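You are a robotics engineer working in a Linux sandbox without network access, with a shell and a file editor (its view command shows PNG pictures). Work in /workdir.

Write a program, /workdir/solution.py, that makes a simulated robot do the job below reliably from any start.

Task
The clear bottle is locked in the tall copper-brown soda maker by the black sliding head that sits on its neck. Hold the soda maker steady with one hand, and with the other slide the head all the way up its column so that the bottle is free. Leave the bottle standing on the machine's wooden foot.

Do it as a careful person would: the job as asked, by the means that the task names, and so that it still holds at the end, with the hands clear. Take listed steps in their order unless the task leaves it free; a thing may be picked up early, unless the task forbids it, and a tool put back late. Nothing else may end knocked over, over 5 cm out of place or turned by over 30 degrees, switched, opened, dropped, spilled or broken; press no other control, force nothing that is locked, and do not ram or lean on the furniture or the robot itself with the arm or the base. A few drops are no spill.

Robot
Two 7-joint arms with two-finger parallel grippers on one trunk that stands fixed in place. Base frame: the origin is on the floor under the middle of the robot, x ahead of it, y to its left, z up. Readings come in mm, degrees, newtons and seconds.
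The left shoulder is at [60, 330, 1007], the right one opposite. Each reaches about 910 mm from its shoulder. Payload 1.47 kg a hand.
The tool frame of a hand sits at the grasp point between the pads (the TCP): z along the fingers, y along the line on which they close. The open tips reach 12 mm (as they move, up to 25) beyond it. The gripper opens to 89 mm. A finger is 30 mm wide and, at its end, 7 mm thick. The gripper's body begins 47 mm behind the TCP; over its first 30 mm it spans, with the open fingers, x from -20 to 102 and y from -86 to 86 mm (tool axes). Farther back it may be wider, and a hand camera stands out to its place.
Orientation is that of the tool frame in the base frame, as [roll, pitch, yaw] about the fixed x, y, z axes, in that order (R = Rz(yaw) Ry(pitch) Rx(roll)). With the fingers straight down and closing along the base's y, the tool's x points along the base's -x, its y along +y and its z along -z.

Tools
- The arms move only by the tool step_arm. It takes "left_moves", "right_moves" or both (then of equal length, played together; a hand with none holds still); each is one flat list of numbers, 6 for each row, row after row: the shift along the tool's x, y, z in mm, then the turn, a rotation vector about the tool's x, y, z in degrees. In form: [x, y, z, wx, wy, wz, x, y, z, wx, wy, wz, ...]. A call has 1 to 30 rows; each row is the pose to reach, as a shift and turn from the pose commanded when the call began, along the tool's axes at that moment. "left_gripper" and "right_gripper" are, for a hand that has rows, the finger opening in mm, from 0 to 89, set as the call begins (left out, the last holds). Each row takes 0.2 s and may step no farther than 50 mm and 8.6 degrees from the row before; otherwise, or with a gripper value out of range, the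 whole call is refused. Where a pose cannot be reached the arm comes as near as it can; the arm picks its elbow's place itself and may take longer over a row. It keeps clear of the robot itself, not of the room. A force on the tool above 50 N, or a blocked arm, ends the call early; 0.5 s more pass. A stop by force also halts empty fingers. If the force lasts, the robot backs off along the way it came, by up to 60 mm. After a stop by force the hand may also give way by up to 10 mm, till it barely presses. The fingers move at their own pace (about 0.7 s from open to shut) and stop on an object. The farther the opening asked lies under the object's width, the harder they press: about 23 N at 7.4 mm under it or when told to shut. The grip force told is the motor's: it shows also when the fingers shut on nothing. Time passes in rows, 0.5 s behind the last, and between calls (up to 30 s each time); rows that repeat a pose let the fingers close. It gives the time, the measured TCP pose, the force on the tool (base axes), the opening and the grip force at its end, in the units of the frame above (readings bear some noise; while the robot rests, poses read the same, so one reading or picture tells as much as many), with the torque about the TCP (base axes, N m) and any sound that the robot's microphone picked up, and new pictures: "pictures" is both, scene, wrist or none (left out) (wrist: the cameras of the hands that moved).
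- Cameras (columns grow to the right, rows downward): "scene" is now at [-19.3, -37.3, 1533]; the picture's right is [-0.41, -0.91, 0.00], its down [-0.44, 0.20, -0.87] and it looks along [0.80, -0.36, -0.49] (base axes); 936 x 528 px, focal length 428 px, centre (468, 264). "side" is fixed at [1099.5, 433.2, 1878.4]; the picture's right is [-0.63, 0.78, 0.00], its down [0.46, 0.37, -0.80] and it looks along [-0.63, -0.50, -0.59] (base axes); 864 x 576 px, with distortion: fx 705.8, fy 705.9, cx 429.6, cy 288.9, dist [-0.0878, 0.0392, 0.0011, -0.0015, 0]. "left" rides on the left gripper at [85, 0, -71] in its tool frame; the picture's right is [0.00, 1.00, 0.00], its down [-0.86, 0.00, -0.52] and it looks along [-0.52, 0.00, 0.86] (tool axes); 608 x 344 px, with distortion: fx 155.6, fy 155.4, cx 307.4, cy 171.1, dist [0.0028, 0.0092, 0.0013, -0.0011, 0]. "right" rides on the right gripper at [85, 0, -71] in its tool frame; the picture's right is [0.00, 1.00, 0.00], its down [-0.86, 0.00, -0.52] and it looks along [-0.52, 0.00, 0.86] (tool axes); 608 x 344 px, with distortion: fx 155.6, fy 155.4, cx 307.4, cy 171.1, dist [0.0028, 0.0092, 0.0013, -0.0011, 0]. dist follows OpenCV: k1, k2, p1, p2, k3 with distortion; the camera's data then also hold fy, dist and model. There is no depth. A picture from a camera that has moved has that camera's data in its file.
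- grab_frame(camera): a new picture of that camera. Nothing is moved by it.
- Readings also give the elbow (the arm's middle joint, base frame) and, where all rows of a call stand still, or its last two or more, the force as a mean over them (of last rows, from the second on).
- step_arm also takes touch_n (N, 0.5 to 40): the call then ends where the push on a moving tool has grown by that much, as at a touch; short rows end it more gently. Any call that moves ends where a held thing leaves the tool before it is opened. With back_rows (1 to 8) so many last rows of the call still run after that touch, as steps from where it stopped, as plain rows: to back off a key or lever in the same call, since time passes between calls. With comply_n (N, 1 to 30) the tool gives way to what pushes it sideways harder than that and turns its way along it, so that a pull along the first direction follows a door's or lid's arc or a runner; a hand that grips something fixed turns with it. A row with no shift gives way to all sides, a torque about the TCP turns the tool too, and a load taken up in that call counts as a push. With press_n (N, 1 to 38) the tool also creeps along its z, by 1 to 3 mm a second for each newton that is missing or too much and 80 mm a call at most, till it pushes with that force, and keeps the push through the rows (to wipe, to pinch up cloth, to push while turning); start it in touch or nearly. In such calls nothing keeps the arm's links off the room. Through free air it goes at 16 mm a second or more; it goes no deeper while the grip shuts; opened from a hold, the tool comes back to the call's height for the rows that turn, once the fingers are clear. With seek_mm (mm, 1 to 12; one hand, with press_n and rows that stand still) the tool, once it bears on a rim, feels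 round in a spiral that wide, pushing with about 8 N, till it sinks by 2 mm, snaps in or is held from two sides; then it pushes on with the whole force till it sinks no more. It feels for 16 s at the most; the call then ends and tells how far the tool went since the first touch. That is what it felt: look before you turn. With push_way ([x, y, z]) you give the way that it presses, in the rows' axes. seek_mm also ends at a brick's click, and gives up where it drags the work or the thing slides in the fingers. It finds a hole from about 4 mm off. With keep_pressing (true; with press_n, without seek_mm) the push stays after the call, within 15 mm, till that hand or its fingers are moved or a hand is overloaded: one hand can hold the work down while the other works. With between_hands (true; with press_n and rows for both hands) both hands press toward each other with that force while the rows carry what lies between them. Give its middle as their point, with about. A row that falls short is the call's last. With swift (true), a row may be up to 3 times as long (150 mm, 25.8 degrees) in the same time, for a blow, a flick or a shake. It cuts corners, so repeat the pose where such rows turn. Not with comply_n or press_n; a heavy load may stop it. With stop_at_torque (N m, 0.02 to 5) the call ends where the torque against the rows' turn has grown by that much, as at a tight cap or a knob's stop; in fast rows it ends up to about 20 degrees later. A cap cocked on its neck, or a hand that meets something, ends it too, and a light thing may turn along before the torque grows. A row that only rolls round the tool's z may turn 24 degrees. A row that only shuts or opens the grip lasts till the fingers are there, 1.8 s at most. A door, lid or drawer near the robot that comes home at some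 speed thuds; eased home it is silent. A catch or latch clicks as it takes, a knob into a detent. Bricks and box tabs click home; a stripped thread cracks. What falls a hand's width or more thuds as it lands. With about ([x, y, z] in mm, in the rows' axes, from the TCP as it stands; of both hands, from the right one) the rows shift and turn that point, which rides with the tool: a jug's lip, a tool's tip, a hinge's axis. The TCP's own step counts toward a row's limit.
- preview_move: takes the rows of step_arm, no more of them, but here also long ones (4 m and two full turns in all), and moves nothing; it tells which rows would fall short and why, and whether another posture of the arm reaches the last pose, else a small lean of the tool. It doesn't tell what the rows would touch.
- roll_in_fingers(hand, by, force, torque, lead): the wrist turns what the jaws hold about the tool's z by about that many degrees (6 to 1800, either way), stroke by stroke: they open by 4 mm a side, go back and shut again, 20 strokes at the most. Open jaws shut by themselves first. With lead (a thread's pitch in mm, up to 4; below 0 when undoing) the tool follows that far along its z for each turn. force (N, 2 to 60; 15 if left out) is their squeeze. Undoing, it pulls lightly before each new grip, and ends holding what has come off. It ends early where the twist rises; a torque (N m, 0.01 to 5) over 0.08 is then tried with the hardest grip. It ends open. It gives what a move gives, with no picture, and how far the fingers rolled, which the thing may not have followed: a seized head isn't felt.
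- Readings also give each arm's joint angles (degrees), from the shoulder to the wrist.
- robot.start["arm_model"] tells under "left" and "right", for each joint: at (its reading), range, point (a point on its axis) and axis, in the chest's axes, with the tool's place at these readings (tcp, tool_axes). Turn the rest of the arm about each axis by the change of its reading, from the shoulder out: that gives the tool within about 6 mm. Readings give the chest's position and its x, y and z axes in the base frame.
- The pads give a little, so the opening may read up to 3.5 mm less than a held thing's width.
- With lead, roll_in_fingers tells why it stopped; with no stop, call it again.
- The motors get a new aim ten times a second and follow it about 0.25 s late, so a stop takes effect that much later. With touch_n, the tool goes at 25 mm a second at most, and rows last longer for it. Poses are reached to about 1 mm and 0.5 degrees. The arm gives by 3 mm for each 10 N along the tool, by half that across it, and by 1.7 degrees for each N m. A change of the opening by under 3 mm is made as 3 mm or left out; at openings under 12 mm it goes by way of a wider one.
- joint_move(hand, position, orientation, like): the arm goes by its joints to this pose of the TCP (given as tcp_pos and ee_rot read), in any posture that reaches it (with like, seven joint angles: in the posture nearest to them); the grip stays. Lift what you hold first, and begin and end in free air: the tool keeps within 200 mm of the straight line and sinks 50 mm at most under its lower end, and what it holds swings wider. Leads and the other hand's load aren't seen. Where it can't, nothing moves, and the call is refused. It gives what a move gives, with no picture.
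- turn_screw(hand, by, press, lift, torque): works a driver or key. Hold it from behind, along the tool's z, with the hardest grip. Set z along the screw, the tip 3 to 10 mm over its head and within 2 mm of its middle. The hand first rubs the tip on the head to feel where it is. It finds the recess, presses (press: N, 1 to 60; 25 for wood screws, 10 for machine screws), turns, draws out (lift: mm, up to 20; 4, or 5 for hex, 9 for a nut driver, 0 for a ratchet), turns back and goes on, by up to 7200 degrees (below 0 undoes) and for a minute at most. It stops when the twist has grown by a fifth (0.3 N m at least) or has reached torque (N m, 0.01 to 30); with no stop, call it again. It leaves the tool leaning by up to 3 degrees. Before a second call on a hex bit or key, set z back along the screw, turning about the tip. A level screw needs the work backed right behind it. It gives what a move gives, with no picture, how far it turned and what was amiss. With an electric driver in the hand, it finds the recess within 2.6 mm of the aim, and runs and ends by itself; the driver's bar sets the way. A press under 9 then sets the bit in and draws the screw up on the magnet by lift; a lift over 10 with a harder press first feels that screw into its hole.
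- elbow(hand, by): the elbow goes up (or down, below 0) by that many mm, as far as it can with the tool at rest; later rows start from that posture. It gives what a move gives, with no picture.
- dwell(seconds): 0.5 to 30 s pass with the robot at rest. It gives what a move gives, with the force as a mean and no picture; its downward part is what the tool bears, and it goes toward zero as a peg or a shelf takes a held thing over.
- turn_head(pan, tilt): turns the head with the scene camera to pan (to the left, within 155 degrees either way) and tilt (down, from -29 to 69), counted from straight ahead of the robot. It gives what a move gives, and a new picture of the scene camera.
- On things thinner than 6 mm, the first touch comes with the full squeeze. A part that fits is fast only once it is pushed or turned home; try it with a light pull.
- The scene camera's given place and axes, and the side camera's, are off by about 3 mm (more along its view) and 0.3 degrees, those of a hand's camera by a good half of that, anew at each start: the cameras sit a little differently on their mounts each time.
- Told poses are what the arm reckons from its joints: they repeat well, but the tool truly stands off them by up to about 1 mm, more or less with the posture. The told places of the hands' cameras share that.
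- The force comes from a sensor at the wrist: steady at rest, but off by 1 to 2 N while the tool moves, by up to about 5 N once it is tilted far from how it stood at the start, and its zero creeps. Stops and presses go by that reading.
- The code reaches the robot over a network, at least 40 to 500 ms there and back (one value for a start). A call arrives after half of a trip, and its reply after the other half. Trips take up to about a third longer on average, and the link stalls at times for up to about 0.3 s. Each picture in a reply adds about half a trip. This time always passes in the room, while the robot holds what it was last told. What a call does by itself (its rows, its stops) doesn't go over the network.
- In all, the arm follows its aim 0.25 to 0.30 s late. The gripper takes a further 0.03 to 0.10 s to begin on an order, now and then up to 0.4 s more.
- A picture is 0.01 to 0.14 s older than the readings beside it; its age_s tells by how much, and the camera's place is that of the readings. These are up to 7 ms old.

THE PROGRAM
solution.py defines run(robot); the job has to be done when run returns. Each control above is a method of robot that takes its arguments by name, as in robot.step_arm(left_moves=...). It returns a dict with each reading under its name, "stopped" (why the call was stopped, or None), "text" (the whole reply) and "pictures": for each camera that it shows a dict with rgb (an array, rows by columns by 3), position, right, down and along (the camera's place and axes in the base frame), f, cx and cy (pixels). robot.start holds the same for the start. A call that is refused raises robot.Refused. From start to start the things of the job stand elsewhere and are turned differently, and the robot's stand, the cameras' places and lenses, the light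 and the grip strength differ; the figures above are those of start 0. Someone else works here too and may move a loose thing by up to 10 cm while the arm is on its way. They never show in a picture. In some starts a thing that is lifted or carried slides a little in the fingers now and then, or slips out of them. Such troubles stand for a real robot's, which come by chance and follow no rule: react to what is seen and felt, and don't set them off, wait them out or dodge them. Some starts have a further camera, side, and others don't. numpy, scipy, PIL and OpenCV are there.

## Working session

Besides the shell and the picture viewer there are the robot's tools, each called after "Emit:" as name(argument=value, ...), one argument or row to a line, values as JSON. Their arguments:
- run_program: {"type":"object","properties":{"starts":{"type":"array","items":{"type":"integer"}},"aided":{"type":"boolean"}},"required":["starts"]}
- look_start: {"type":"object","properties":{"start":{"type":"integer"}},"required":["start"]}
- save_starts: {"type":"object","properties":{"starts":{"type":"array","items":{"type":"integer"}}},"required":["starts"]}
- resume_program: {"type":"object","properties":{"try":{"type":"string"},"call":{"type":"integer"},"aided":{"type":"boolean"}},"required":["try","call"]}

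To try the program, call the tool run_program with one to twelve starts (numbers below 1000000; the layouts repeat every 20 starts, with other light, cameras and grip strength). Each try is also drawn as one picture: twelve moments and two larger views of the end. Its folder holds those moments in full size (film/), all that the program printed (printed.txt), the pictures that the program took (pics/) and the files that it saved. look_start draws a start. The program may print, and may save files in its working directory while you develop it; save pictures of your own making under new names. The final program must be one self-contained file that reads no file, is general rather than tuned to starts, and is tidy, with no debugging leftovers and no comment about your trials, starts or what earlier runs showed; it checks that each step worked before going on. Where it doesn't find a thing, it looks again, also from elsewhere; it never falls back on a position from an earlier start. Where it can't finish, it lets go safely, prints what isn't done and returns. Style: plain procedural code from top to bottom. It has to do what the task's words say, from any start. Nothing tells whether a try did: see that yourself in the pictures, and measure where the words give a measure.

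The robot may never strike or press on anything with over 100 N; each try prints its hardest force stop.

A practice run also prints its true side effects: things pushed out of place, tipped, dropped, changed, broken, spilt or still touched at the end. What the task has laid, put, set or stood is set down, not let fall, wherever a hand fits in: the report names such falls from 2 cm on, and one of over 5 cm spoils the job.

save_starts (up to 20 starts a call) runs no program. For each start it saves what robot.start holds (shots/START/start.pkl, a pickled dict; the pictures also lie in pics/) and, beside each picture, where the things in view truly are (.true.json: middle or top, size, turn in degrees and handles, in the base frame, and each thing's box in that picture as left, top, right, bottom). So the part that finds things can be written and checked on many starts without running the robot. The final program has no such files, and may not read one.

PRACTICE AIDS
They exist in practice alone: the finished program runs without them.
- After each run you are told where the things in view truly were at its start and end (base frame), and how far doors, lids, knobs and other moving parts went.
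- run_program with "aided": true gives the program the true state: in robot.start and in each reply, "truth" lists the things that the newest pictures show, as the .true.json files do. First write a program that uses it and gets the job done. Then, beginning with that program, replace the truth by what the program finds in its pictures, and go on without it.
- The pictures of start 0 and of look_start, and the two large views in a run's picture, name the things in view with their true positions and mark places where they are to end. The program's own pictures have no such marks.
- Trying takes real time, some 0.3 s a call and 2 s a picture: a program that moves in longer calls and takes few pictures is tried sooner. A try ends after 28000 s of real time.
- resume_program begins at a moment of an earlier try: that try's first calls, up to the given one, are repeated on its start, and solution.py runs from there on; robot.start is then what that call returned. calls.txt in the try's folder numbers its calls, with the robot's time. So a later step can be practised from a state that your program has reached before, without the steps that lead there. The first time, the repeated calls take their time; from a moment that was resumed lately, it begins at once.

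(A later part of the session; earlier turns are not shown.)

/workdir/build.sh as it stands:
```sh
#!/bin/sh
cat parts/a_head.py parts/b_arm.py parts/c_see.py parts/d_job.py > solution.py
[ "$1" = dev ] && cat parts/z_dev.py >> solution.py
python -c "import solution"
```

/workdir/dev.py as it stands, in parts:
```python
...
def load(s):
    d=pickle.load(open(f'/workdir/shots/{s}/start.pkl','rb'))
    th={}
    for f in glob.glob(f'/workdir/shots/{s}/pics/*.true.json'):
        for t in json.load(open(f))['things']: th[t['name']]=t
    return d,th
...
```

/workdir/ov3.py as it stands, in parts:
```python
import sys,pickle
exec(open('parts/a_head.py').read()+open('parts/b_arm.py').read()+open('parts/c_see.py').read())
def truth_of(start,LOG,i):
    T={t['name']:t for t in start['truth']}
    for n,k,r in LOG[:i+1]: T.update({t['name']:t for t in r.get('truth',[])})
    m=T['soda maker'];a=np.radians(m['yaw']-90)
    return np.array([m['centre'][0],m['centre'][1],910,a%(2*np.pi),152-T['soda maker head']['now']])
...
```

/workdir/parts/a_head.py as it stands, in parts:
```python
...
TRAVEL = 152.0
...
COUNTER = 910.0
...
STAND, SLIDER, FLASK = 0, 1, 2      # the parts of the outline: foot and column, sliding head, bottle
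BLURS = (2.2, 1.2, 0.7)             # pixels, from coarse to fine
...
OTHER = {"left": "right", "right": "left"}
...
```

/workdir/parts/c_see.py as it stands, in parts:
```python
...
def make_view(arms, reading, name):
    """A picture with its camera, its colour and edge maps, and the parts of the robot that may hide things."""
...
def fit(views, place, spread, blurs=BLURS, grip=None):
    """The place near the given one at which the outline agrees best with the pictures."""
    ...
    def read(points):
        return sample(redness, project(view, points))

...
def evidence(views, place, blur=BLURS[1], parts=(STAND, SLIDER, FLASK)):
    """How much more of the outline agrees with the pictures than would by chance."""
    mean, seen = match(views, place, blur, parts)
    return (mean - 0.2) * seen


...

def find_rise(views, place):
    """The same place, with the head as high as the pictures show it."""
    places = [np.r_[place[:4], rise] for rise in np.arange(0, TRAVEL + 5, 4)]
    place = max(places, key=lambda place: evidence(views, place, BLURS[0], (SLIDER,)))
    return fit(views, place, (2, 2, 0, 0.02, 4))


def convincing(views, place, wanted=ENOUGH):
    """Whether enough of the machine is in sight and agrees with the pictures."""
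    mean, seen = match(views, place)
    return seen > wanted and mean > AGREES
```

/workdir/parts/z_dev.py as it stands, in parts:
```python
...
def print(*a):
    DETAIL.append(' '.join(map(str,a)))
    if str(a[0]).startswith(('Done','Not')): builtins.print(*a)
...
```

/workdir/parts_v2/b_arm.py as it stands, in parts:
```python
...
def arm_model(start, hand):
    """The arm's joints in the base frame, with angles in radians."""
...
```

```bash
cd /workdir && python summ2.py runs/023_* | cut -c1-420; ./build.sh && awk 'length>120' solution.py | wc -l; python -m pyflakes solution.py 2>&1 | head; grep -c 'pickle\|open(' solution.py; wc -l solution.py; cp solution.py solution_final_b.py; sed -n '/^def look(/,/^def apart/p;/^def travel/,$p' solution.py
```

```text
023_start82 calls 81 Fmax 26 tilt 2 shift 9 turn 6 searches 1 [] []
   min agree 0.36 right cost 2.7 slant 100 None 140.0 True dev 8  | close [-0.5 -1.3 -1.4 -0.4 0. ] | left cost 2.0 slant 0 1 110.0 True dev 6 str 30 | slide rise 60.0 stop False pull 19.9 | right cost 2.4 slant 90 None 140.0 True dev 1  | close [ 0.2 -2.1 -8.1 -0.6 5.9] | left cost 0.6 slant 0 1 110.0 True dev 4 str 29 | slide rise 152.0 stop True pull 26.5 |
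   rise 74.5 [ 3. -1.2 -3.8 -0.5 2.4] 0.52/278 0.39/277 bottle [0.38/34, 0.36/34] | rise 78.0 [-0.8 -1.4 -3.8 -0.5 5.9] 0.47/298 0.41/298 0.52/124 bottle [0.35/34, 0.40/34, 0.34/25] | rise 150.7 [ 5.5 -0.6 -0.3 0.4 -1.2] 0.50/281 0.38/257 bottle [0.40/34, 0.26/28] | rise 153.2 [-1.2 -1.4 -0.3 0.6 1.3] 0.43/308 0.45/257 0.58/68 bottle [0.30/34, 0.39/29, 0.37/21] |
023_start85 calls 83 Fmax 23 tilt 0 shift 8 turn 7 searches 1 [] []
   min agree 0.45 left cost 1.1 slant -125 None 140.0 True dev 2  | close [-0.2 0.3 1.9 0.5 0. ] | right cost 1.5 slant 0 -1 110.0 True dev 6 str 32 | slide rise 60.0 stop False pull 14.9 | left cost 0.4 slant -125 None 140.0 True dev 4  | close [ 0.2 7.2 1.6 5.3 -6.5] | left cost 0.3 slant -100 None 140.0 True dev 1  | close [ 2. 1.2 4.1 0.1 -6.5] | right cost 0.2 slant 0 -1 110.0 True dev 1 str 36 | slide rise 152.
   rise 61.6 [ 1.1 0.6 6.2 -0. -6.5] 0.51/294 0.47/283 bottle [0.30/36, 0.37/35] | rise 61.6 [ 0.9 0.4 6.2 -0.1 -6.5] 0.53/319 0.42/145 0.46/286 bottle [0.31/36, 0.31/24, 0.35/35] | rise 152.1 [ 0.4 -0. -0.3 0.2 0.2] 0.59/297 0.49/250 bottle [0.27/31, 0.32/29] | rise 152.0 [ 0.1 -0.3 -0.3 0.3 0.1] 0.59/320 0.49/71 0.50/255 bottle [0.29/36, 0.27/24, 0.32/29] |
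023_start96 calls 74 Fmax 21 tilt 0 shift 6 turn 6 searches 1 [] []
   min agree 0.36 right cost 2.1 slant 100 None 140.0 True dev 2  | close [-0.3 1.3 1.1 0.3 0. ] | left cost 1.6 slant 0 -1 110.0 True dev 6 str 31 | slide rise 60.0 stop False pull 16.4 | right cost 1.7 slant 100 None 140.0 True dev 2  | close [-0.7 -0.2 -1.3 -0.5 -0.7] | left cost 0.2 slant 0 -1 110.0 True dev 3 str 34 | slide rise 152.0 stop True pull 20.5 |
   rise 69.6 [-3.6 -2.8 1.2 -0. -0.3] 0.40/296 0.51/281 bottle [0.27/36, 0.41/34] | rise 69.2 [-0.3 -0.9 1.2 0.8 -0.7] 0.45/319 0.49/279 0.53/131 bottle [0.27/36, 0.39/34, 0.09/25] | rise 151.9 [-0.7 -2.1 1.2 -0.2 0. ] 0.44/320 0.49/259 bottle [0.26/36, 0.30/29] | rise 152.1 [-0.1 -2.3 1.2 0.5 0.2] 0.46/342 0.50/264 0.47/74 bottle [0.26/36, 0.30/29, 0.11/26] |
0
python3.13: No module named pyflakes
0
874 solution.py
def look(robot, arms, hand, place):
    """A reading, the machine's place as the pictures show it now, and the views; it may have been moved."""
    reading, views = take_views(robot, arms, [hand])
    seen = match(views, place)[1]
    if seen > ENOUGH:
        found = fit(views, place, (7, 7, 3, 0.05, 0))
        if convincing(views, found) and apart(found, place) < 25:
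            return reading, found, views
    if seen > PLENTY:
        found = search(views, place[4])
        place = found if convincing(views, found, PLENTY) else look_around(robot, arms, place[4])
    return reading, place, views


def look_closely(robot, arms, hand, place):
    """The same, with the last word left to this hand's own camera."""
    reading, place, views = look(robot, arms, hand, place)
    close = fit(views[1:], place, (3, 3, 2, 0.02, 0), BLURS[1:])
    return reading, close if convincing(views[1:], close) and apart(close, place) < 12 else place, views


def look_at_held(robot, arms, hand, place):
    """The same while the other hand has the column, which then stands midway between that hand's fingers."""
    reading, views = take_views(robot, arms, [hand])
    grip = tool_pose(reading, OTHER[hand])
    for chosen in (views[1:], views):
        if match(chosen, place)[1] > ENOUGH:
            found = fit(chosen, place, (6, 6, 2, 0.05, 0), grip=grip)
            if convincing(chosen, found):
                return reading, found, views
    return reading, place, views


def apart(place, other):
def travel(robot, arms, reading, hand, plan, place, opening, see):
    """Follow the plan's way with a look at the machine after each leg; also tells whether the plan still holds."""
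    poses, found = list(zip(*plan["way"])), place
    for first, last in ((1, 2 * WAY_STEPS // 3), (2 * WAY_STEPS // 3 + 1, WAY_STEPS)):
        reading = move(robot, reading, hand, poses[first:last + 1], 35, **{hand + "_gripper": opening})
        stopped = reading["stopped"]
        reading, found, _ = see(robot, arms, hand, found)
        meant, real = arm_balls(arms[hand], np.array([plan["course"][last], joints(reading, hand)]))[0]
        if stopped or np.linalg.norm(real - meant, axis=1).max() > 45 or apart(found, place) > 25:
            return reading, found, False
    return reading, found, still_serves(arms, reading, hand, plan, place, found)


def close_on(robot, arms, reading, hand, place, pose_at, near, widths, see):
    """From the standoff go in, with a last look from `near`, and shut; tells whether the fingers hold the thing."""
    reading = move(robot, reading, hand, [pose_at(place, near)], 15)
    reading, found, _ = see(robot, arms, hand, place)
    if apart(found, place) > 15:
        return reading, found, False
    reading = move(robot, reading, hand, [pose_at(found, near - 8), pose_at(found, 0)], 4, touch_n=6)
    if distance_to(reading, hand, pose_at(found, 0)) > 5:
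        return reading, found, False
    reading = set_fingers(robot, hand, 0)
    return reading, found, holds(reading, hand, widths)


def holds(reading, hand, widths):
    return widths[0] < reading[hand + "_gripper_width"] < widths[1]


# ---------------------------------------------------------------- the job

def grip_column(robot, arms, reading, place, engaged):
    """Take the column with whichever hand suits; gives that hand, a reading and the machine's place."""
    for _ in range(6):
        hand, plan = choose_hold(arms, reading, place)
        reading, place, arrived = travel(robot, arms, reading, hand, plan, place, OPEN, look)
        if not arrived:
            continue
        engage(engaged, reading, hand, OPEN, HOLD_RETREAT)
        reading, place, gripped = close_on(robot, arms, reading, hand, place, plan["pose_at"], 60, COLUMN_WIDTHS,
                                           look_closely)
        if gripped:
            return hand, reading, place
        let_go(robot, engaged, hand)
        reading, place, _ = look(robot, arms, hand, place)
    raise Unfinished("no hand got hold of the column")


def pinch_tab(robot, arms, reading, hand, place, pull, seed, engaged):
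    """Try to take the head's tab in a posture fit for this pull; gives a reading, the place, and whether it is held."""
    plan = choose_way(arms, reading, hand, tab_options(place), place, seed, pull)
    if not plan:
        return reading, place, False
    reading, place, arrived = travel(robot, arms, reading, hand, plan, place, TAB_OPENING, look_at_held)
    if not arrived:
        return reading, place, False
    engage(engaged, reading, hand, TAB_RELEASE, plan["standoff"])
    return close_on(robot, arms, reading, hand, place, plan["pose_at"], 35, TAB_WIDTHS, look_at_held)


def slide_up(robot, reading, holder, lifter, place, engaged):
    """Pull the head up while the holder bears down against the pull, then take the load off both hands.

    Gives the head's rise as the arm has it, whether the stop at the top was felt, and the last pull.
    """
    ahead, aside, _ = machine_axes(place).T
    bear = np.r_[-0.75 * UP + 0.15 * ahead, 0.13 * aside]    # the holder's move for each newton downward
    lift = np.r_[UP, 0, 0, 0]

    def state(now):
        pull, press = (now[hand + "_contact_force"][2] - engaged[hand]["tare"] for hand in (lifter, holder))
        return now[lifter + "_tcp_pos"][2] - COUNTER - TAB_HEIGHT, max(0, -pull), max(0, press)

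    reading = nudge(robot, reading, {holder: max(0, LEAST_PRESS - state(reading)[2]) * bear}, 5)
    first, pull, press = state(reading)
    rise, at_stop = first, False
    lag = late_lag = 0.0    # how far the hand has fallen behind its aim: in all, and near the top
    while not at_stop and lag < MOST_LAG and late_lag < 8 and pull < MOST_PULL and rise < TRAVEL + 8:
        if reading["stopped"] or not holds(reading, lifter, TAB_WIDTHS) or not holds(reading, holder, COLUMN_WIDTHS):
            break
        step = np.clip(min(TRAVEL - 5 - rise, MOST_LAG - lag), 2.5, 7 if rise < first + 5 else 25)
        creeping = reading[holder + "_tcp_pos"][2] < COUNTER + HOLD_HEIGHT - 15
        lacking = np.clip(pull, LEAST_PRESS, LEAST_PRESS if creeping else MOST_PRESS) - press
        more = min(lacking, 8) if lacking > 2 else 0
        reading = nudge(robot, reading, {lifter: step * lift, holder: more * bear}, max(2, int(step / 5)))
        before, (rise, pull, press) = rise, state(reading)
        lag += step - (rise - before)
        late_lag = max(0, late_lag + step - (rise - before)) if before > TRAVEL - 6 else 0
        at_stop = late_lag > 3.2 and rise > TRAVEL - 1

    last_pull = pull
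    for _ in range(20):
        if pull < 6:
            break
        reading = nudge(robot, reading, {lifter: -0.45 * pull * lift}, 3)
        _, pull, press = state(reading)
    nudge(robot, reading, {holder: -0.8 * press * bear}, 3)
    return min(rise, TRAVEL), at_stop, last_pull


def raise_head(robot, arms, reading, holder, place, engaged):
    """Slide the head up, with a new pinch where one fails; gives the place and whether the head is at the top."""
    lifter, pull = OTHER[holder], 0.0
    for seed in range(5):
        wanted = max(WANTED_PULL, pull + 8)
        reading, place, pinched = pinch_tab(robot, arms, reading, lifter, place, wanted, seed, engaged)
        rise, at_stop = place[4], False
        if pinched:
            rise, at_stop, pull = slide_up(robot, reading, holder, lifter, place, engaged)
        if lifter in engaged:
            let_go(robot, engaged, lifter)
        reading, place, views = look_at_held(robot, arms, lifter, np.r_[place[:4], rise])
        place = find_rise(views, place)
        at_top = place[4] > TRAVEL - (6 if at_stop else 2)
        if at_top or not holds(reading, holder, COLUMN_WIDTHS):
            break
    return place, at_top


def free_bottle(robot, engaged):
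    """Hold the column, slide the head to the top, let go, and check the outcome in the pictures."""
    arms = {hand: arm_model(robot.start, hand) for hand in OTHER}
    place = find_machine(robot, arms)
    for _ in range(3):
        reading, place, _ = look(robot, arms, "right", place)
        holder, reading, place = grip_column(robot, arms, reading, place, engaged)
        place, at_top = raise_head(robot, arms, reading, holder, place, engaged)
        let_go(robot, engaged, holder)
        reading, views = take_views(robot, arms, OTHER)
        place = find_rise(views, fit(views, place, (5, 5, 0, 0.04, 0)))
        if at_top and place[4] > TRAVEL - 6:
            break
    else:
        raise Unfinished(f"the head is not all the way up; it stands {TRAVEL - place[4]:.0f} mm under the top")
    if match(views, place, parts=(FLASK,))[0] < BOTTLE_AGREES:
        raise Unfinished("the head is up, but the bottle is not seen standing on the foot")


def run(robot):
    engaged = {}    # the hands that are at the machine, as noted by engage
    try:
        free_bottle(robot, engaged)
        print("Done: the head is all the way up and the bottle stands free on the foot.")
    except (Unfinished, robot.Refused) as trouble:
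        for hand in reversed(list(engaged)):
            let_go(robot, engaged, hand)
        print("Not done:", trouble)
```

```bash
cd /workdir && cat > risetest.py <<'E'
import sys,glob,pickle
exec(open('ov3.py').read().split("if __name__")[0])
np.set_printoptions(precision=1,suppress=True,linewidth=200)
rng=np.random.default_rng(1);E={}
def fr(views,place,zs,reset):
    if reset: place=np.r_[place[:2],COUNTER,place[3:]]
    places=[np.r_[place[:4],rise] for rise in np.arange(0,TRAVEL+5,4)]
    place=max(places,key=lambda place:evidence(views,place,BLURS[0],(SLIDER,)))
    return fit(views,place,(2,2,zs,0.02,4))
for f in sorted(glob.glob('runs/01[6-9]*/log.pkl')+glob.glob('runs/02*/log.pkl')):
    start,LOG=pickle.load(open(f,'rb'))
    if 'truth' not in start: continue
    arms={h:arm_model(start,h) for h in OTHER}
    for i,(n,k,r) in enumerate(LOG):
        if len(r['pictures'])<2: continue
        P=truth_of(start,LOG,i)
        prev=LOG[i-2][1]
        if P[4]<20 or not any(prev.get(h+'_gripper') in (60,89) for h in OTHER): continue
        views=[make_view(arms,r,c) for c in r['pictures']]
        P0=P+np.r_[rng.normal(size=2)*2,rng.choice([-7,7]),rng.normal()*.02,0]
        for name,a in(('kept',(0,0)),('free',(3,0)),('reset',(0,1)),('reset+free',(2,1))):
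            p=fr(views,P0,*a);E.setdefault(name,[]).append([p[4]-P[4],p[2]-P[2]])
for k,v in E.items(): v=np.array(v);print(k,len(v),'mean',v.mean(0),'sd',v.std(0),'min',v.min(0),'max',v.max(0))
E
time python risetest.py
```

```text
kept 64 mean [-1.2 -0.9] sd [7.2 6.9] min [-14.2  -7. ] max [10.6  7. ]
free 64 mean [-1.2 -0.7] sd [5.6 1.6] min [-19.6  -3.8] max [9.6 3.1]
reset 64 mean [-0.9  0. ] sd [2.9 0. ] min [-17.6   0. ] max [3.3 0. ]
reset+free 64 mean [-0.3 -0.6] sd [3.  1.5] min [-15.7  -3.8] max [3.8 3.1]
real	8m5.096s
user	8m2.964s
sys	0m1.450s
```

```bash
cd /workdir && sed -i "s/for name,a in(('kept',(0,0)),('free',(3,0)),('reset',(0,1)),('reset+free',(2,1))):/for name,a in(('reset+free',(2,1)),):/" risetest.py && sed -i "s/^            p=fr(views,P0,\*a);\(.*\)$/            p=fr(views,P0,*a);\1\n            if abs(p[4]-P[4])>3: print(f,i,list(r['pictures']),'true',P[4],'got %.1f'%p[4],P0-P,['%.2f\/%d'%match([v],p,parts=(SLIDER,)) for v in views],['%.2f\/%d'%match([v],P,parts=(SLIDER,)) for v in views],flush=True)/" risetest.py && time python risetest.py
```

```text
runs/017_start8/log.pkl 37 ['scene', 'left'] true 151.9 got 155.5 [ 2.4 -0.6  7.   0.   0. ] ['0.32/39', '0.44/122'] ['0.30/36', '0.35/121']
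runs/017_start8/log.pkl 40 ['scene', 'right', 'left'] true 151.9 got 155.7 [ 0.5  1.8 -7.  -0.   0. ] ['0.33/40', '0.00/0', '0.43/122'] ['0.30/37', '0.00/0', '0.34/121']
runs/018_start69/log.pkl 44 ['scene', 'left'] true 151.9 got 138.1 [-3.  -0.2 -7.   0.   0. ] ['0.02/4', '0.21/110'] ['0.00/0', '0.30/110']
runs/018_start69/log.pkl 47 ['scene', 'right', 'left'] true 151.9 got 136.2 [ 0.4 -3.3  7.  -0.   0. ] ['0.01/0', '0.00/0', '0.30/133'] ['0.00/0', '0.00/0', '0.29/110']
runs/019_start71/log.pkl 65 ['scene', 'right', 'left'] true 151.9 got 148.8 [ 1.  -0.8 -7.  -0.   0. ] ['0.49/139', '0.29/108', '0.00/0'] ['0.38/139', '0.25/111', '0.00/0']
reset+free 64 mean [-0.3 -0.6] sd [3.  1.5] min [-15.7  -3.8] max [3.8 3.1]
real	2m26.431s
user	2m23.845s
sys	0m1.534s
```

```bash
cd /workdir && python ov3.py 018_start69:44:left 018_start69:47:scene
```

```text
018_start69:44:left (np.float64(0.3304874783106158), np.float64(242.43055133327488))
018_start69:47:scene (np.float64(0.36445650561143594), np.float64(31.693234196385717))
```

View /workdir/pics/ov.png

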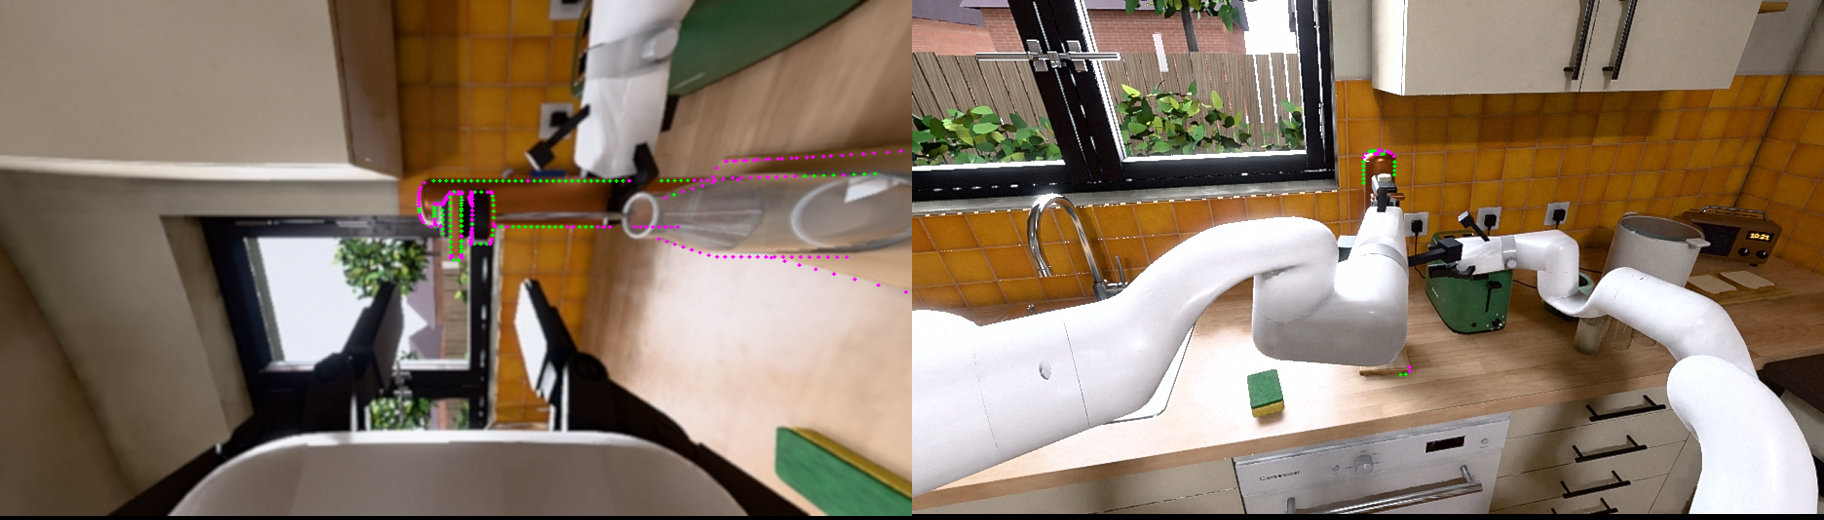

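```bash
cd /workdir && python - <<'E'
p='parts/c_see.py'
s=open(p).read()
old=s[s.index('def find_rise('):s.index('def convincing(')]
new='''def find_rise(views, place):
    """The place with the head as high as the pictures show it: near the given rise, unless another is clearly better."""
    given, *others = (np.r_[place[:2], COUNTER, place[3], rise] for rise in (place[4], *np.arange(0, TRAVEL + 5, 4)))
    other = max(others, key=lambda guess: evidence(views, guess, BLURS[0], (SLIDER,)))
    given, other = (fit(views, guess, (2, 2, 2, 0.02, 4)) for guess in (given, other))
    return other if evidence(views, other) > evidence(views, given) + 5 else given


'''
open(p,'w').write(s.replace(old,new))
E
cat > risetest2.py <<'E'
import sys,glob,pickle
exec(open('ov3.py').read().split("if __name__")[0])
np.set_printoptions(precision=1,suppress=True,linewidth=200)
mode=sys.argv[1];rng=np.random.default_rng(1);E=[]
for f in sorted(glob.glob('runs/01[6-9]*/log.pkl')+glob.glob('runs/02*/log.pkl')):
    start,LOG=pickle.load(open(f,'rb'))
    if 'truth' not in start: continue
    arms={h:arm_model(start,h) for h in OTHER}
    for i,(n,k,r) in enumerate(LOG):
        if len(r['pictures'])<2: continue
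        P=truth_of(start,LOG,i);prev=LOG[i-2][1]
        if P[4]<20 or not any(prev.get(h+'_gripper') in (60,89) for h in OTHER): continue
        views=[make_view(arms,r,c) for c in r['pictures']]
        off=rng.normal() if mode=='right' else rng.choice([10,18,40])*(1 if P[4]<110 else -1)
        P0=P+np.r_[rng.normal(size=2)*2,rng.choice([-7,7]),rng.normal()*.02,off]
        p=find_rise(views,P0);E.append(p[4]-P[4])
        if abs(E[-1])>4: print(mode,f,i,'true',P[4],'prior %.0f got %.1f'%(P0[4],p[4]),flush=True)
E=np.array(E);print(mode,len(E),'mean %.1f sd %.1f min %.1f max %.1f'%(E.mean(),E.std(),E.min(),E.max()))
E
(python risetest2.py right > r1.txt & python risetest2.py wrong > r2.txt; wait); cat r1.txt r2.txt
```

```text
right 64 mean 0.2 sd 1.6 min -3.4 max 3.9
wrong runs/018_start69/log.pkl 44 true 151.9 prior 112 got 134.4
wrong runs/018_start69/log.pkl 47 true 151.9 prior 134 got 136.3
wrong runs/019_start77/log.pkl 64 true 151.9 prior 112 got 131.5
wrong 64 mean -0.7 sd 4.1 min -20.4 max 3.8
```

```bash
cd /workdir && sed -i 's/"""The place with the head as high as the pictures show it: near the given rise, unless another is clearly better."""/"""The place with the head as high as the pictures show it; the given rise stands unless one is clearly better."""/' parts/c_see.py && ./build.sh && awk 'length>120' solution.py | wc -l; grep -c 'pickle\|open(' solution.py; cp solution.py solution_final_b.py
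```

```text
0
0
```

Emit:
run_program(
  starts=[130,131,132,133,134,135,136,137,138,139],
)

```text
start 130: the program ran to its end; ended at 106 s after 43 calls; force stops 0; side effects: none; picture: runs/024_start130/film.png
truly, at the start (base frame, mm): soda maker middle [753.0, -84.0, 1144.0], turned -129.0 degrees; soda maker head middle [727.0, -63.0, 1158.0], slid to 152.0 (shut 0.0, open 155.0); soda bottle middle [718.0, -56.0, 1028.0], turned -39.0 degrees; sponge middle [620.0, 180.0, 926.0]
truly, at the end (base frame, mm): soda maker middle [746.0, -88.0, 1144.0], turned -128.0 degrees; soda maker head middle [719.0, -67.0, 1310.0], slid to 0.1 (shut 0.0, open 155.0); soda bottle middle [711.0, -60.0, 1028.0], turned -38.0 degrees; gas button middle [726.0, -72.0, 1341.0], slid to -0.0 (shut 0.0, open 6.0); toaster lever middle [831.0, -360.0, 1036.0], slid to -0.0 (shut 0.0, open 76.0); toaster cancel button middle [725.0, -330.0, 948.0], slid to -0.0 (shut 0.0, open 2.0); toaster middle [862.0, -360.0, 1005.0], turned -90.0 degrees; toaster browning dial middle [722.0, -390.0, 948.0], turned to 100.0 degrees (shut 0.0, open 250.0); dishwasher stop cock middle [1074.0, -160.0, 1090.0], turned to 0.0 degrees (shut 0.0, open 90.0); baby bottle middle [630.0, -580.0, 992.0], turned -90.0 degrees; sponge middle [620.0, 180.0, 926.0]; dishwasher start button middle [532.0, -290.0, 771.0], slid to -0.0 (shut 0.0, open 2.0); toaster cord middle [1083.0, -312.0, 940.0]; toaster plug middle [1138.0, -300.0, 1060.0], turned -90.0 degrees
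truly, parts that move: soda maker head slides from 0 (shut) to 155 (open) mm: 152 at the start, -0 to 152 on the way, 0.1 at the end; gas button slides from 0 (shut) to 6 (open) mm: -0 at the start, -0 to -0 on the way, -0 at the end; toaster lever slides from 0 (shut) to 76 (open) mm: -0 at the start, -0 to -0 on the way, -0 at the end; toaster browning dial turns from 0 (shut) to 250 (open) degrees: 100 at the start, 100 to 100 on the way, 100 at the end; dishwasher stop cock turns from 0 (shut) to 90 (open) degrees: 0 at the start, 0 to 0 on the way, 0 at the end; dishwasher start button slides from 0 (shut) to 2 (open) mm: -0 at the start, -0 to -0 on the way, -0 at the end; dishwasher program dial turns from 0 (shut) to 240 (open) degrees: 0 at the start, 0 to 0 on the way, 0 at the end; dishwasher power button slides from 0 (shut) to 2 (open) mm: -0 at the start, -0 to -0 on the way, -0 at the end
Done: the head is all the way up and the bottle stands free on the foot.

start 131: the program ran to its end; ended at 112 s after 44 calls; force stops 0; side effects: none; picture: runs/024_start131/film.png
truly, at the start (base frame, mm): soda maker middle [683.0, -131.0, 1144.0], turned -74.0 degrees; soda maker head middle [651.0, -141.0, 1158.0], slid to 152.0 (shut 0.0, open 155.0); soda bottle middle [640.0, -144.0, 1028.0], turned 16.0 degrees; gas button middle [659.0, -138.0, 1189.0], slid to -0.0 (shut 0.0, open 6.0)
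truly, at the end (base frame, mm): soda maker middle [677.0, -125.0, 1144.0], turned -78.0 degrees; soda maker head middle [644.0, -132.0, 1310.0], slid to 0.1 (shut 0.0, open 155.0); soda bottle middle [633.0, -135.0, 1028.0], turned 12.0 degrees; gas button middle [653.0, -131.0, 1341.0], slid to -0.0 (shut 0.0, open 6.0); sponge middle [620.0, 130.0, 926.0]; dishwasher power button middle [532.0, 0.0, 771.0], slid to -0.0 (shut 0.0, open 2.0); dishwasher program dial middle [523.0, -60.0, 777.0], turned to 0.0 degrees (shut 0.0, open 240.0); toaster cancel button middle [725.0, -380.0, 948.0], slid to -0.0 (shut 0.0, open 2.0); dishwasher stop cock middle [1074.0, -210.0, 1090.0], turned to 0.0 degrees (shut 0.0, open 90.0)
truly, parts that move: soda maker head slides from 0 (shut) to 155 (open) mm: 152 at the start, -0 to 152 on the way, 0.1 at the end; gas button slides from 0 (shut) to 6 (open) mm: -0 at the start, -0 to -0 on the way, -0 at the end; dishwasher power button slides from 0 (shut) to 2 (open) mm: -0 at the start, -0 to -0 on the way, -0 at the end; dishwasher program dial turns from 0 (shut) to 240 (open) degrees: 0 at the start, 0 to 0 on the way, 0 at the end; dishwasher stop cock turns from 0 (shut) to 90 (open) degrees: 0 at the start, 0 to 0 on the way, 0 at the end; toaster lever slides from 0 (shut) to 76 (open) mm: -0 at the start, -0 to -0 on the way, -0 at the end; toaster browning dial turns from 0 (shut) to 250 (open) degrees: 100 at the start, 100 to 100 on the way, 100 at the end; bottle warmer switch turns from -10 (shut) to 10 (open) degrees: -10 at the start, -10 to -10 on the way, -10 at the end
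Done: the head is all the way up and the bottle stands free on the foot.

start 132: the program ran to its end; ended at 102 s after 43 calls; force stops 0; side effects: none; picture: runs/024_start132/film.png
truly, at the start (base frame, mm): soda maker middle [668.0, -134.0, 1144.0], turned -46.0 degrees; soda maker head middle [644.0, -157.0, 1158.0], slid to 152.0 (shut 0.0, open 155.0); soda bottle middle [636.0, -165.0, 1028.0], turned 44.0 degrees; gas button middle [650.0, -151.0, 1189.0], slid to -0.0 (shut 0.0, open 6.0)
truly, at the end (base frame, mm): soda maker middle [662.0, -131.0, 1144.0], turned -52.0 degrees; soda maker head middle [635.0, -152.0, 1310.0], slid to 0.1 (shut 0.0, open 155.0); soda bottle middle [627.0, -159.0, 1028.0], turned 38.0 degrees; gas button middle [642.0, -147.0, 1341.0], slid to -0.0 (shut 0.0, open 6.0); sponge middle [670.0, 180.0, 926.0]; dishwasher program dial middle [573.0, -10.0, 777.0], turned to 0.0 degrees (shut 0.0, open 240.0); toaster cancel button middle [775.0, -330.0, 948.0], slid to -0.0 (shut 0.0, open 2.0)
truly, parts that move: soda maker head slides from 0 (shut) to 155 (open) mm: 152 at the start, -0 to 152 on the way, 0.1 at the end; gas button slides from 0 (shut) to 6 (open) mm: -0 at the start, -0 to -0 on the way, -0 at the end; dishwasher program dial turns from 0 (shut) to 240 (open) degrees: 0 at the start, 0 to 0 on the way, 0 at the end; toaster lever slides from 0 (shut) to 76 (open) mm: -0 at the start, -0 to -0 on the way, -0 at the end; toaster browning dial turns from 0 (shut) to 250 (open) degrees: 100 at the start, 100 to 100 on the way, 100 at the end; dishwasher stop cock turns from 0 (shut) to 90 (open) degrees: 0 at the start, 0 to 0 on the way, 0 at the end; toaster cancel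 button slides from 0 (shut) to 2 (open) mm: -0 at the start, -0 to -0 on the way, -0 at the end
Done: the head is all the way up and the bottle stands free on the foot.

start 133: the program ran to its end; ended at 100 s after 43 calls; force stops 0; side effects: none; picture: runs/024_start133/film.png
truly, at the start (base frame, mm): soda maker middle [724.0, -63.0, 1144.0], turned -128.0 degrees; soda maker head middle [698.0, -43.0, 1158.0], slid to 152.0 (shut 0.0, open 155.0); soda bottle middle [689.0, -36.0, 1028.0], turned -38.0 degrees
truly, at the end (base frame, mm): soda maker middle [721.0, -62.0, 1144.0], turned -130.0 degrees; soda maker head middle [695.0, -41.0, 1310.0], slid to 0.1 (shut 0.0, open 155.0); soda bottle middle [688.0, -34.0, 1028.0], turned -40.0 degrees; gas button middle [702.0, -46.0, 1341.0], slid to -0.0 (shut 0.0, open 6.0); toaster cancel button middle [725.0, -380.0, 948.0], slid to -0.0 (shut 0.0, open 2.0); toaster lever middle [831.0, -410.0, 1036.0], slid to -0.0 (shut 0.0, open 76.0); toaster middle [862.0, -410.0, 1005.0], turned -90.0 degrees; toaster browning dial middle [722.0, -440.0, 948.0], turned to 100.0 degrees (shut 0.0, open 250.0); dishwasher stop cock middle [1074.0, -210.0, 1090.0], turned to 0.0 degrees (shut 0.0, open 90.0); sponge middle [620.0, 130.0, 926.0]; dishwasher program dial middle [523.0, -60.0, 777.0], turned to 0.0 degrees (shut 0.0, open 240.0); toaster cord middle [1083.0, -362.0, 940.0]; toaster plug middle [1138.0, -350.0, 1060.0], turned -90.0 degrees
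truly, parts that move: soda maker head slides from 0 (shut) to 155 (open) mm: 152 at the start, -0 to 152 on the way, 0.1 at the end; gas button slides from 0 (shut) to 6 (open) mm: -0 at the start, -0 to -0 on the way, -0 at the end; toaster lever slides from 0 (shut) to 76 (open) mm: -0 at the start, -0 to -0 on the way, -0 at the end; toaster browning dial turns from 0 (shut) to 250 (open) degrees: 100 at the start, 100 to 100 on the way, 100 at the end; toaster cancel button slides from 0 (shut) to 2 (open) mm: -0 at the start, -0 to -0 on the way, -0 at the end; dishwasher stop cock turns from 0 (shut) to 90 (open) degrees: 0 at the start, 0 to 0 on the way, 0 at the end; dishwasher program dial turns from 0 (shut) to 240 (open) degrees: 0 at the start, 0 to 0 on the way, 0 at the end
Done: the head is all the way up and the bottle stands free on the foot.

start 134: the program ran to its end; ended at 121 s after 44 calls; force stops 0; side effects: none; picture: runs/024_start134/film.png
truly, at the start (base frame, mm): soda maker middle [674.0, -44.0, 1144.0], turned -113.0 degrees; soda maker head middle [643.0, -31.0, 1158.0], slid to 152.0 (shut 0.0, open 155.0); soda bottle middle [632.0, -26.0, 1028.0], turned -23.0 degrees; gas button middle [651.0, -34.0, 1189.0], slid to -0.0 (shut 0.0, open 6.0)
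truly, at the end (base frame, mm): soda maker middle [678.0, -36.0, 1144.0], turned -116.0 degrees; soda maker head middle [647.0, -22.0, 1310.0], slid to 0.1 (shut 0.0, open 155.0); soda bottle middle [637.0, -17.0, 1028.0], turned -26.0 degrees; gas button middle [655.0, -25.0, 1341.0], slid to -0.0 (shut 0.0, open 6.0); toaster lever middle [831.0, -410.0, 1036.0], slid to -0.0 (shut 0.0, open 76.0); toaster browning dial middle [722.0, -440.0, 948.0], turned to 100.0 degrees (shut 0.0, open 250.0); toaster middle [862.0, -410.0, 1005.0], turned -90.0 degrees; sponge middle [620.0, 130.0, 926.0]; dishwasher stop cock middle [1074.0, -210.0, 1090.0], turned to 0.0 degrees (shut 0.0, open 90.0); dishwasher program dial middle [523.0, -60.0, 777.0], turned to 0.0 degrees (shut 0.0, open 240.0); dishwasher start button middle [532.0, -340.0, 771.0], slid to -0.0 (shut 0.0, open 2.0)
truly, parts that move: soda maker head slides from 0 (shut) to 155 (open) mm: 152 at the start, -0 to 152 on the way, 0.1 at the end; gas button slides from 0 (shut) to 6 (open) mm: -0 at the start, -0 to -0 on the way, -0 at the end; toaster lever slides from 0 (shut) to 76 (open) mm: -0 at the start, -0 to -0 on the way, -0 at the end; toaster browning dial turns from 0 (shut) to 250 (open) degrees: 100 at the start, 100 to 100 on the way, 100 at the end; dishwasher stop cock turns from 0 (shut) to 90 (open) degrees: 0 at the start, 0 to 0 on the way, 0 at the end; dishwasher program dial turns from 0 (shut) to 240 (open) degrees: 0 at the start, 0 to 0 on the way, 0 at the end; dishwasher start button slides from 0 (shut) to 2 (open) mm: -0 at the start, -0 to -0 on the way, -0 at the end
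Done: the head is all the way up and the bottle stands free on the foot.

start 135: the program ran to its end; ended at 104 s after 41 calls; force stops 0; side effects: none; picture: runs/024_start135/film.png
truly, at the start (base frame, mm): soda maker middle [771.0, -122.0, 1144.0], turned -141.0 degrees; soda maker head middle [750.0, -96.0, 1158.0], slid to 152.0 (shut 0.0, open 155.0); soda bottle middle [743.0, -87.0, 1028.0], turned -51.0 degrees
truly, at the end (base frame, mm): soda maker middle [772.0, -121.0, 1144.0], turned -143.0 degrees; soda maker head middle [752.0, -93.0, 1310.0], slid to 0.1 (shut 0.0, open 155.0); soda bottle middle [745.0, -84.0, 1028.0], turned -54.0 degrees; gas button middle [757.0, -100.0, 1341.0], slid to -0.0 (shut 0.0, open 6.0); toaster lever middle [831.0, -460.0, 1036.0], slid to -0.0 (shut 0.0, open 76.0); toaster middle [862.0, -460.0, 1005.0], turned -90.0 degrees; toaster browning dial middle [722.0, -490.0, 948.0], turned to 100.0 degrees (shut 0.0, open 250.0); dishwasher stop cock middle [1074.0, -260.0, 1090.0], turned to 0.0 degrees (shut 0.0, open 90.0); sponge middle [620.0, 80.0, 926.0]; toaster plug middle [1138.0, -400.0, 1060.0], turned -90.0 degrees; toaster cord middle [1083.0, -412.0, 940.0]; dishwasher program dial middle [523.0, -110.0, 777.0], turned to 0.0 degrees (shut 0.0, open 240.0)
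truly, parts that move: soda maker head slides from 0 (shut) to 155 (open) mm: 152 at the start, -0 to 152 on the way, 0.1 at the end; gas button slides from 0 (shut) to 6 (open) mm: -0 at the start, -0 to -0 on the way, -0 at the end; toaster lever slides from 0 (shut) to 76 (open) mm: -0 at the start, -0 to -0 on the way, -0 at the end; toaster browning dial turns from 0 (shut) to 250 (open) degrees: 100 at the start, 100 to 100 on the way, 100 at the end; dishwasher stop cock turns from 0 (shut) to 90 (open) degrees: 0 at the start, 0 to 0 on the way, 0 at the end; dishwasher program dial turns from 0 (shut) to 240 (open) degrees: 0 at the start, 0 to 0 on the way, 0 at the end; dishwasher power button slides from 0 (shut) to 2 (open) mm: -0 at the start, -0 to -0 on the way, -0 at the end
Done: the head is all the way up and the bottle stands free on the foot.

start 136: the program ran to its end; ended at 97 s after 42 calls; force stops 0; side effects: none; picture: runs/024_start136/film.png
truly, at the start (base frame, mm): soda maker middle [707.0, -119.0, 1144.0], turned -137.0 degrees; soda maker head middle [683.0, -94.0, 1158.0], slid to 152.0 (shut 0.0, open 155.0); soda bottle middle [676.0, -86.0, 1028.0], turned -47.0 degrees; gas button middle [689.0, -100.0, 1189.0], slid to -0.0 (shut 0.0, open 6.0); sponge middle [620.0, 180.0, 926.0]
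truly, at the end (base frame, mm): soda maker middle [706.0, -122.0, 1144.0], turned -139.0 degrees; soda maker head middle [684.0, -97.0, 1310.0], slid to 0.1 (shut 0.0, open 155.0); soda bottle middle [677.0, -88.0, 1028.0], turned -49.0 degrees; gas button middle [690.0, -103.0, 1341.0], slid to -0.0 (shut 0.0, open 6.0); toaster cancel button middle [725.0, -330.0, 948.0], slid to -0.0 (shut 0.0, open 2.0); toaster lever middle [831.0, -360.0, 1036.0], slid to -0.0 (shut 0.0, open 76.0); toaster browning dial middle [722.0, -390.0, 948.0], turned to 100.0 degrees (shut 0.0, open 250.0); toaster middle [862.0, -360.0, 1005.0], turned -90.0 degrees; baby bottle middle [630.0, -580.0, 992.0], turned -90.0 degrees; dishwasher start button middle [532.0, -290.0, 771.0], slid to -0.0 (shut 0.0, open 2.0); sponge middle [620.0, 180.0, 926.0]; dishwasher stop cock middle [1074.0, -160.0, 1090.0], turned to 0.0 degrees (shut 0.0, open 90.0); empty baby bottle middle [630.0, -670.0, 992.0], turned -90.0 degrees; bottle warmer middle [794.0, -640.0, 957.0], turned -90.0 degrees
truly, parts that move: soda maker head slides from 0 (shut) to 155 (open) mm: 152 at the start, -0 to 152 on the way, 0.1 at the end; gas button slides from 0 (shut) to 6 (open) mm: -0 at the start, -0 to -0 on the way, -0 at the end; toaster lever slides from 0 (shut) to 76 (open) mm: -0 at the start, -0 to -0 on the way, -0 at the end; toaster browning dial turns from 0 (shut) to 250 (open) degrees: 100 at the start, 100 to 100 on the way, 100 at the end; dishwasher start button slides from 0 (shut) to 2 (open) mm: -0 at the start, -0 to -0 on the way, -0 at the end; dishwasher stop cock turns from 0 (shut) to 90 (open) degrees: 0 at the start, 0 to 0 on the way, 0 at the end; bottle warmer switch turns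 from -10 (shut) to 10 (open) degrees: -10 at the start, -10 to -10 on the way, -10 at the end; toaster cancel button slides from 0 (shut) to 2 (open) mm: -0 at the start, -0 to -0 on the way, -0 at the end
Done: the head is all the way up and the bottle stands free on the foot.

start 137: the program ran to its end; ended at 148 s after 50 calls; force stops 0; side effects: none; picture: runs/024_start137/film.png
truly, at the start (base frame, mm): soda maker middle [711.0, -240.0, 1144.0], turned -83.0 degrees; soda maker head middle [678.0, -244.0, 1158.0], slid to 152.0 (shut 0.0, open 155.0); soda bottle middle [667.0, -246.0, 1028.0], turned 7.0 degrees; gas button middle [687.0, -243.0, 1189.0], slid to -0.0 (shut 0.0, open 6.0); sponge middle [670.0, 130.0, 926.0]
truly, at the end (base frame, mm): soda maker middle [708.0, -238.0, 1144.0], turned -89.0 degrees; soda maker head middle [674.0, -239.0, 1310.0], slid to 0.1 (shut 0.0, open 155.0); soda bottle middle [664.0, -239.0, 1028.0], turned 1.0 degrees; toaster lever middle [881.0, -410.0, 1036.0], slid to -0.0 (shut 0.0, open 76.0); toaster cancel button middle [775.0, -380.0, 948.0], slid to -0.0 (shut 0.0, open 2.0); gas button middle [683.0, -239.0, 1341.0], slid to -0.0 (shut 0.0, open 6.0); toaster browning dial middle [772.0, -440.0, 948.0], turned to 100.0 degrees (shut 0.0, open 250.0); toaster middle [912.0, -410.0, 1005.0], turned -90.0 degrees; baby bottle middle [680.0, -630.0, 992.0], turned -90.0 degrees; bottle warmer middle [844.0, -690.0, 957.0], turned -90.0 degrees; empty baby bottle middle [680.0, -720.0, 992.0], turned -90.0 degrees; dishwasher stop cock middle [1124.0, -210.0, 1090.0], turned to 0.0 degrees (shut 0.0, open 90.0); toaster cord middle [1133.0, -362.0, 940.0]; toaster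 plug middle [1188.0, -350.0, 1060.0], turned -90.0 degrees
truly, parts that move: soda maker head slides from 0 (shut) to 155 (open) mm: 152 at the start, -0 to 152 on the way, 0.1 at the end; gas button slides from 0 (shut) to 6 (open) mm: -0 at the start, -0 to -0 on the way, -0 at the end; toaster browning dial turns from 0 (shut) to 250 (open) degrees: 100 at the start, 100 to 100 on the way, 100 at the end; toaster lever slides from 0 (shut) to 76 (open) mm: -0 at the start, -0 to -0 on the way, -0 at the end; bottle warmer switch turns from -10 (shut) to 10 (open) degrees: -10 at the start, -10 to -10 on the way, -10 at the end; toaster cancel button slides from 0 (shut) to 2 (open) mm: -0 at the start, -0 to -0 on the way, -0 at the end; dishwasher stop cock turns from 0 (shut) to 90 (open) degrees: 0 at the start, 0 to 0 on the way, 0 at the end; dishwasher program dial turns from 0 (shut) to 240 (open) degrees: 0 at the start, 0 to 0 on the way, 0 at the end
Done: the head is all the way up and the bottle stands free on the foot.

start 138: the program ran to its end; ended at 90 s after 40 calls; force stops 0; side effects: none; picture: runs/024_start138/film.png
truly, at the start (base frame, mm): soda maker middle [700.0, -92.0, 1144.0], turned -129.0 degrees; soda maker head middle [674.0, -71.0, 1158.0], slid to 152.0 (shut 0.0, open 155.0); soda bottle middle [666.0, -64.0, 1028.0], turned -39.0 degrees; gas button middle [681.0, -76.0, 1189.0], slid to -0.0 (shut 0.0, open 6.0)
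truly, at the end (base frame, mm): soda maker middle [700.0, -91.0, 1144.0], turned -132.0 degrees; soda maker head middle [675.0, -69.0, 1310.0], slid to 0.1 (shut 0.0, open 155.0); soda bottle middle [667.0, -61.0, 1028.0], turned -42.0 degrees; gas button middle [682.0, -74.0, 1341.0], slid to -0.0 (shut 0.0, open 6.0); toaster cancel button middle [725.0, -380.0, 948.0], slid to -0.0 (shut 0.0, open 2.0); toaster browning dial middle [722.0, -440.0, 948.0], turned to 100.0 degrees (shut 0.0, open 250.0); toaster middle [862.0, -410.0, 1005.0], turned -90.0 degrees; dishwasher stop cock middle [1074.0, -210.0, 1090.0], turned to 0.0 degrees (shut 0.0, open 90.0); sponge middle [620.0, 130.0, 926.0]; dishwasher start button middle [532.0, -340.0, 771.0], slid to -0.0 (shut 0.0, open 2.0); baby bottle middle [630.0, -630.0, 992.0], turned -90.0 degrees; dishwasher program dial middle [523.0, -60.0, 777.0], turned to 0.0 degrees (shut 0.0, open 240.0)
truly, parts that move: soda maker head slides from 0 (shut) to 155 (open) mm: 152 at the start, -0 to 152 on the way, 0.1 at the end; gas button slides from 0 (shut) to 6 (open) mm: -0 at the start, -0 to -0 on the way, -0 at the end; toaster lever slides from 0 (shut) to 76 (open) mm: -0 at the start, -0 to -0 on the way, -0 at the end; toaster browning dial turns from 0 (shut) to 250 (open) degrees: 100 at the start, 100 to 100 on the way, 100 at the end; dishwasher stop cock turns from 0 (shut) to 90 (open) degrees: 0 at the start, 0 to 0 on the way, 0 at the end; dishwasher start button slides from 0 (shut) to 2 (open) mm: -0 at the start, -0 to -0 on the way, -0 at the end; dishwasher program dial turns from 0 (shut) to 240 (open) degrees: 0 at the start, 0 to 0 on the way, 0 at the end; dishwasher power button slides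 from 0 (shut) to 2 (open) mm: -0 at the start, -0 to -0 on the way, -0 at the end
Done: the head is all the way up and the bottle stands free on the foot.

start 139: the program ran to its end; ended at 117 s after 49 calls; force stops 0; side effects: none; picture: runs/024_start139/film.png
truly, at the start (base frame, mm): soda maker middle [707.0, -89.0, 1144.0], turned -104.0 degrees; soda maker head middle [675.0, -81.0, 1158.0], slid to 152.0 (shut 0.0, open 155.0); soda bottle middle [664.0, -79.0, 1028.0], turned -14.0 degrees; gas button middle [683.0, -83.0, 1189.0], slid to -0.0 (shut 0.0, open 6.0); sponge middle [620.0, 180.0, 926.0]
truly, at the end (base frame, mm): soda maker middle [700.0, -94.0, 1144.0], turned -103.0 degrees; soda maker head middle [667.0, -87.0, 1310.0], slid to 0.1 (shut 0.0, open 155.0); soda bottle middle [657.0, -84.0, 1028.0], turned -13.0 degrees; gas button middle [675.0, -89.0, 1341.0], slid to -0.0 (shut 0.0, open 6.0); toaster lever middle [831.0, -360.0, 1036.0], slid to -0.0 (shut 0.0, open 76.0); toaster middle [862.0, -360.0, 1005.0], turned -90.0 degrees; toaster browning dial middle [722.0, -390.0, 948.0], turned to 100.0 degrees (shut 0.0, open 250.0); dishwasher stop cock middle [1074.0, -160.0, 1090.0], turned to 0.0 degrees (shut 0.0, open 90.0); baby bottle middle [630.0, -580.0, 992.0], turned -90.0 degrees; toaster cord middle [1083.0, -312.0, 940.0]; dishwasher start button middle [532.0, -290.0, 771.0], slid to -0.0 (shut 0.0, open 2.0); toaster plug middle [1138.0, -300.0, 1060.0], turned -90.0 degrees
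truly, parts that move: soda maker head slides from 0 (shut) to 155 (open) mm: 152 at the start, -0 to 152 on the way, 0.1 at the end; gas button slides from 0 (shut) to 6 (open) mm: -0 at the start, -0 to -0 on the way, -0 at the end; toaster lever slides from 0 (shut) to 76 (open) mm: -0 at the start, -0 to -0 on the way, -0 at the end; toaster browning dial turns from 0 (shut) to 250 (open) degrees: 100 at the start, 100 to 100 on the way, 100 at the end; dishwasher stop cock turns from 0 (shut) to 90 (open) degrees: 0 at the start, 0 to 0 on the way, 0 at the end; dishwasher start button slides from 0 (shut) to 2 (open) mm: -0 at the start, -0 to -0 on the way, -0 at the end; dishwasher program dial turns from 0 (shut) to 240 (open) degrees: 0 at the start, 0 to 0 on the way, 0 at the end; dishwasher power button slides from 0 (shut) to 2 (open) mm: -0 at the start, -0 to -0 on the way, -0 at the end
Done: the head is all the way up and the bottle stands free on the foot.
```

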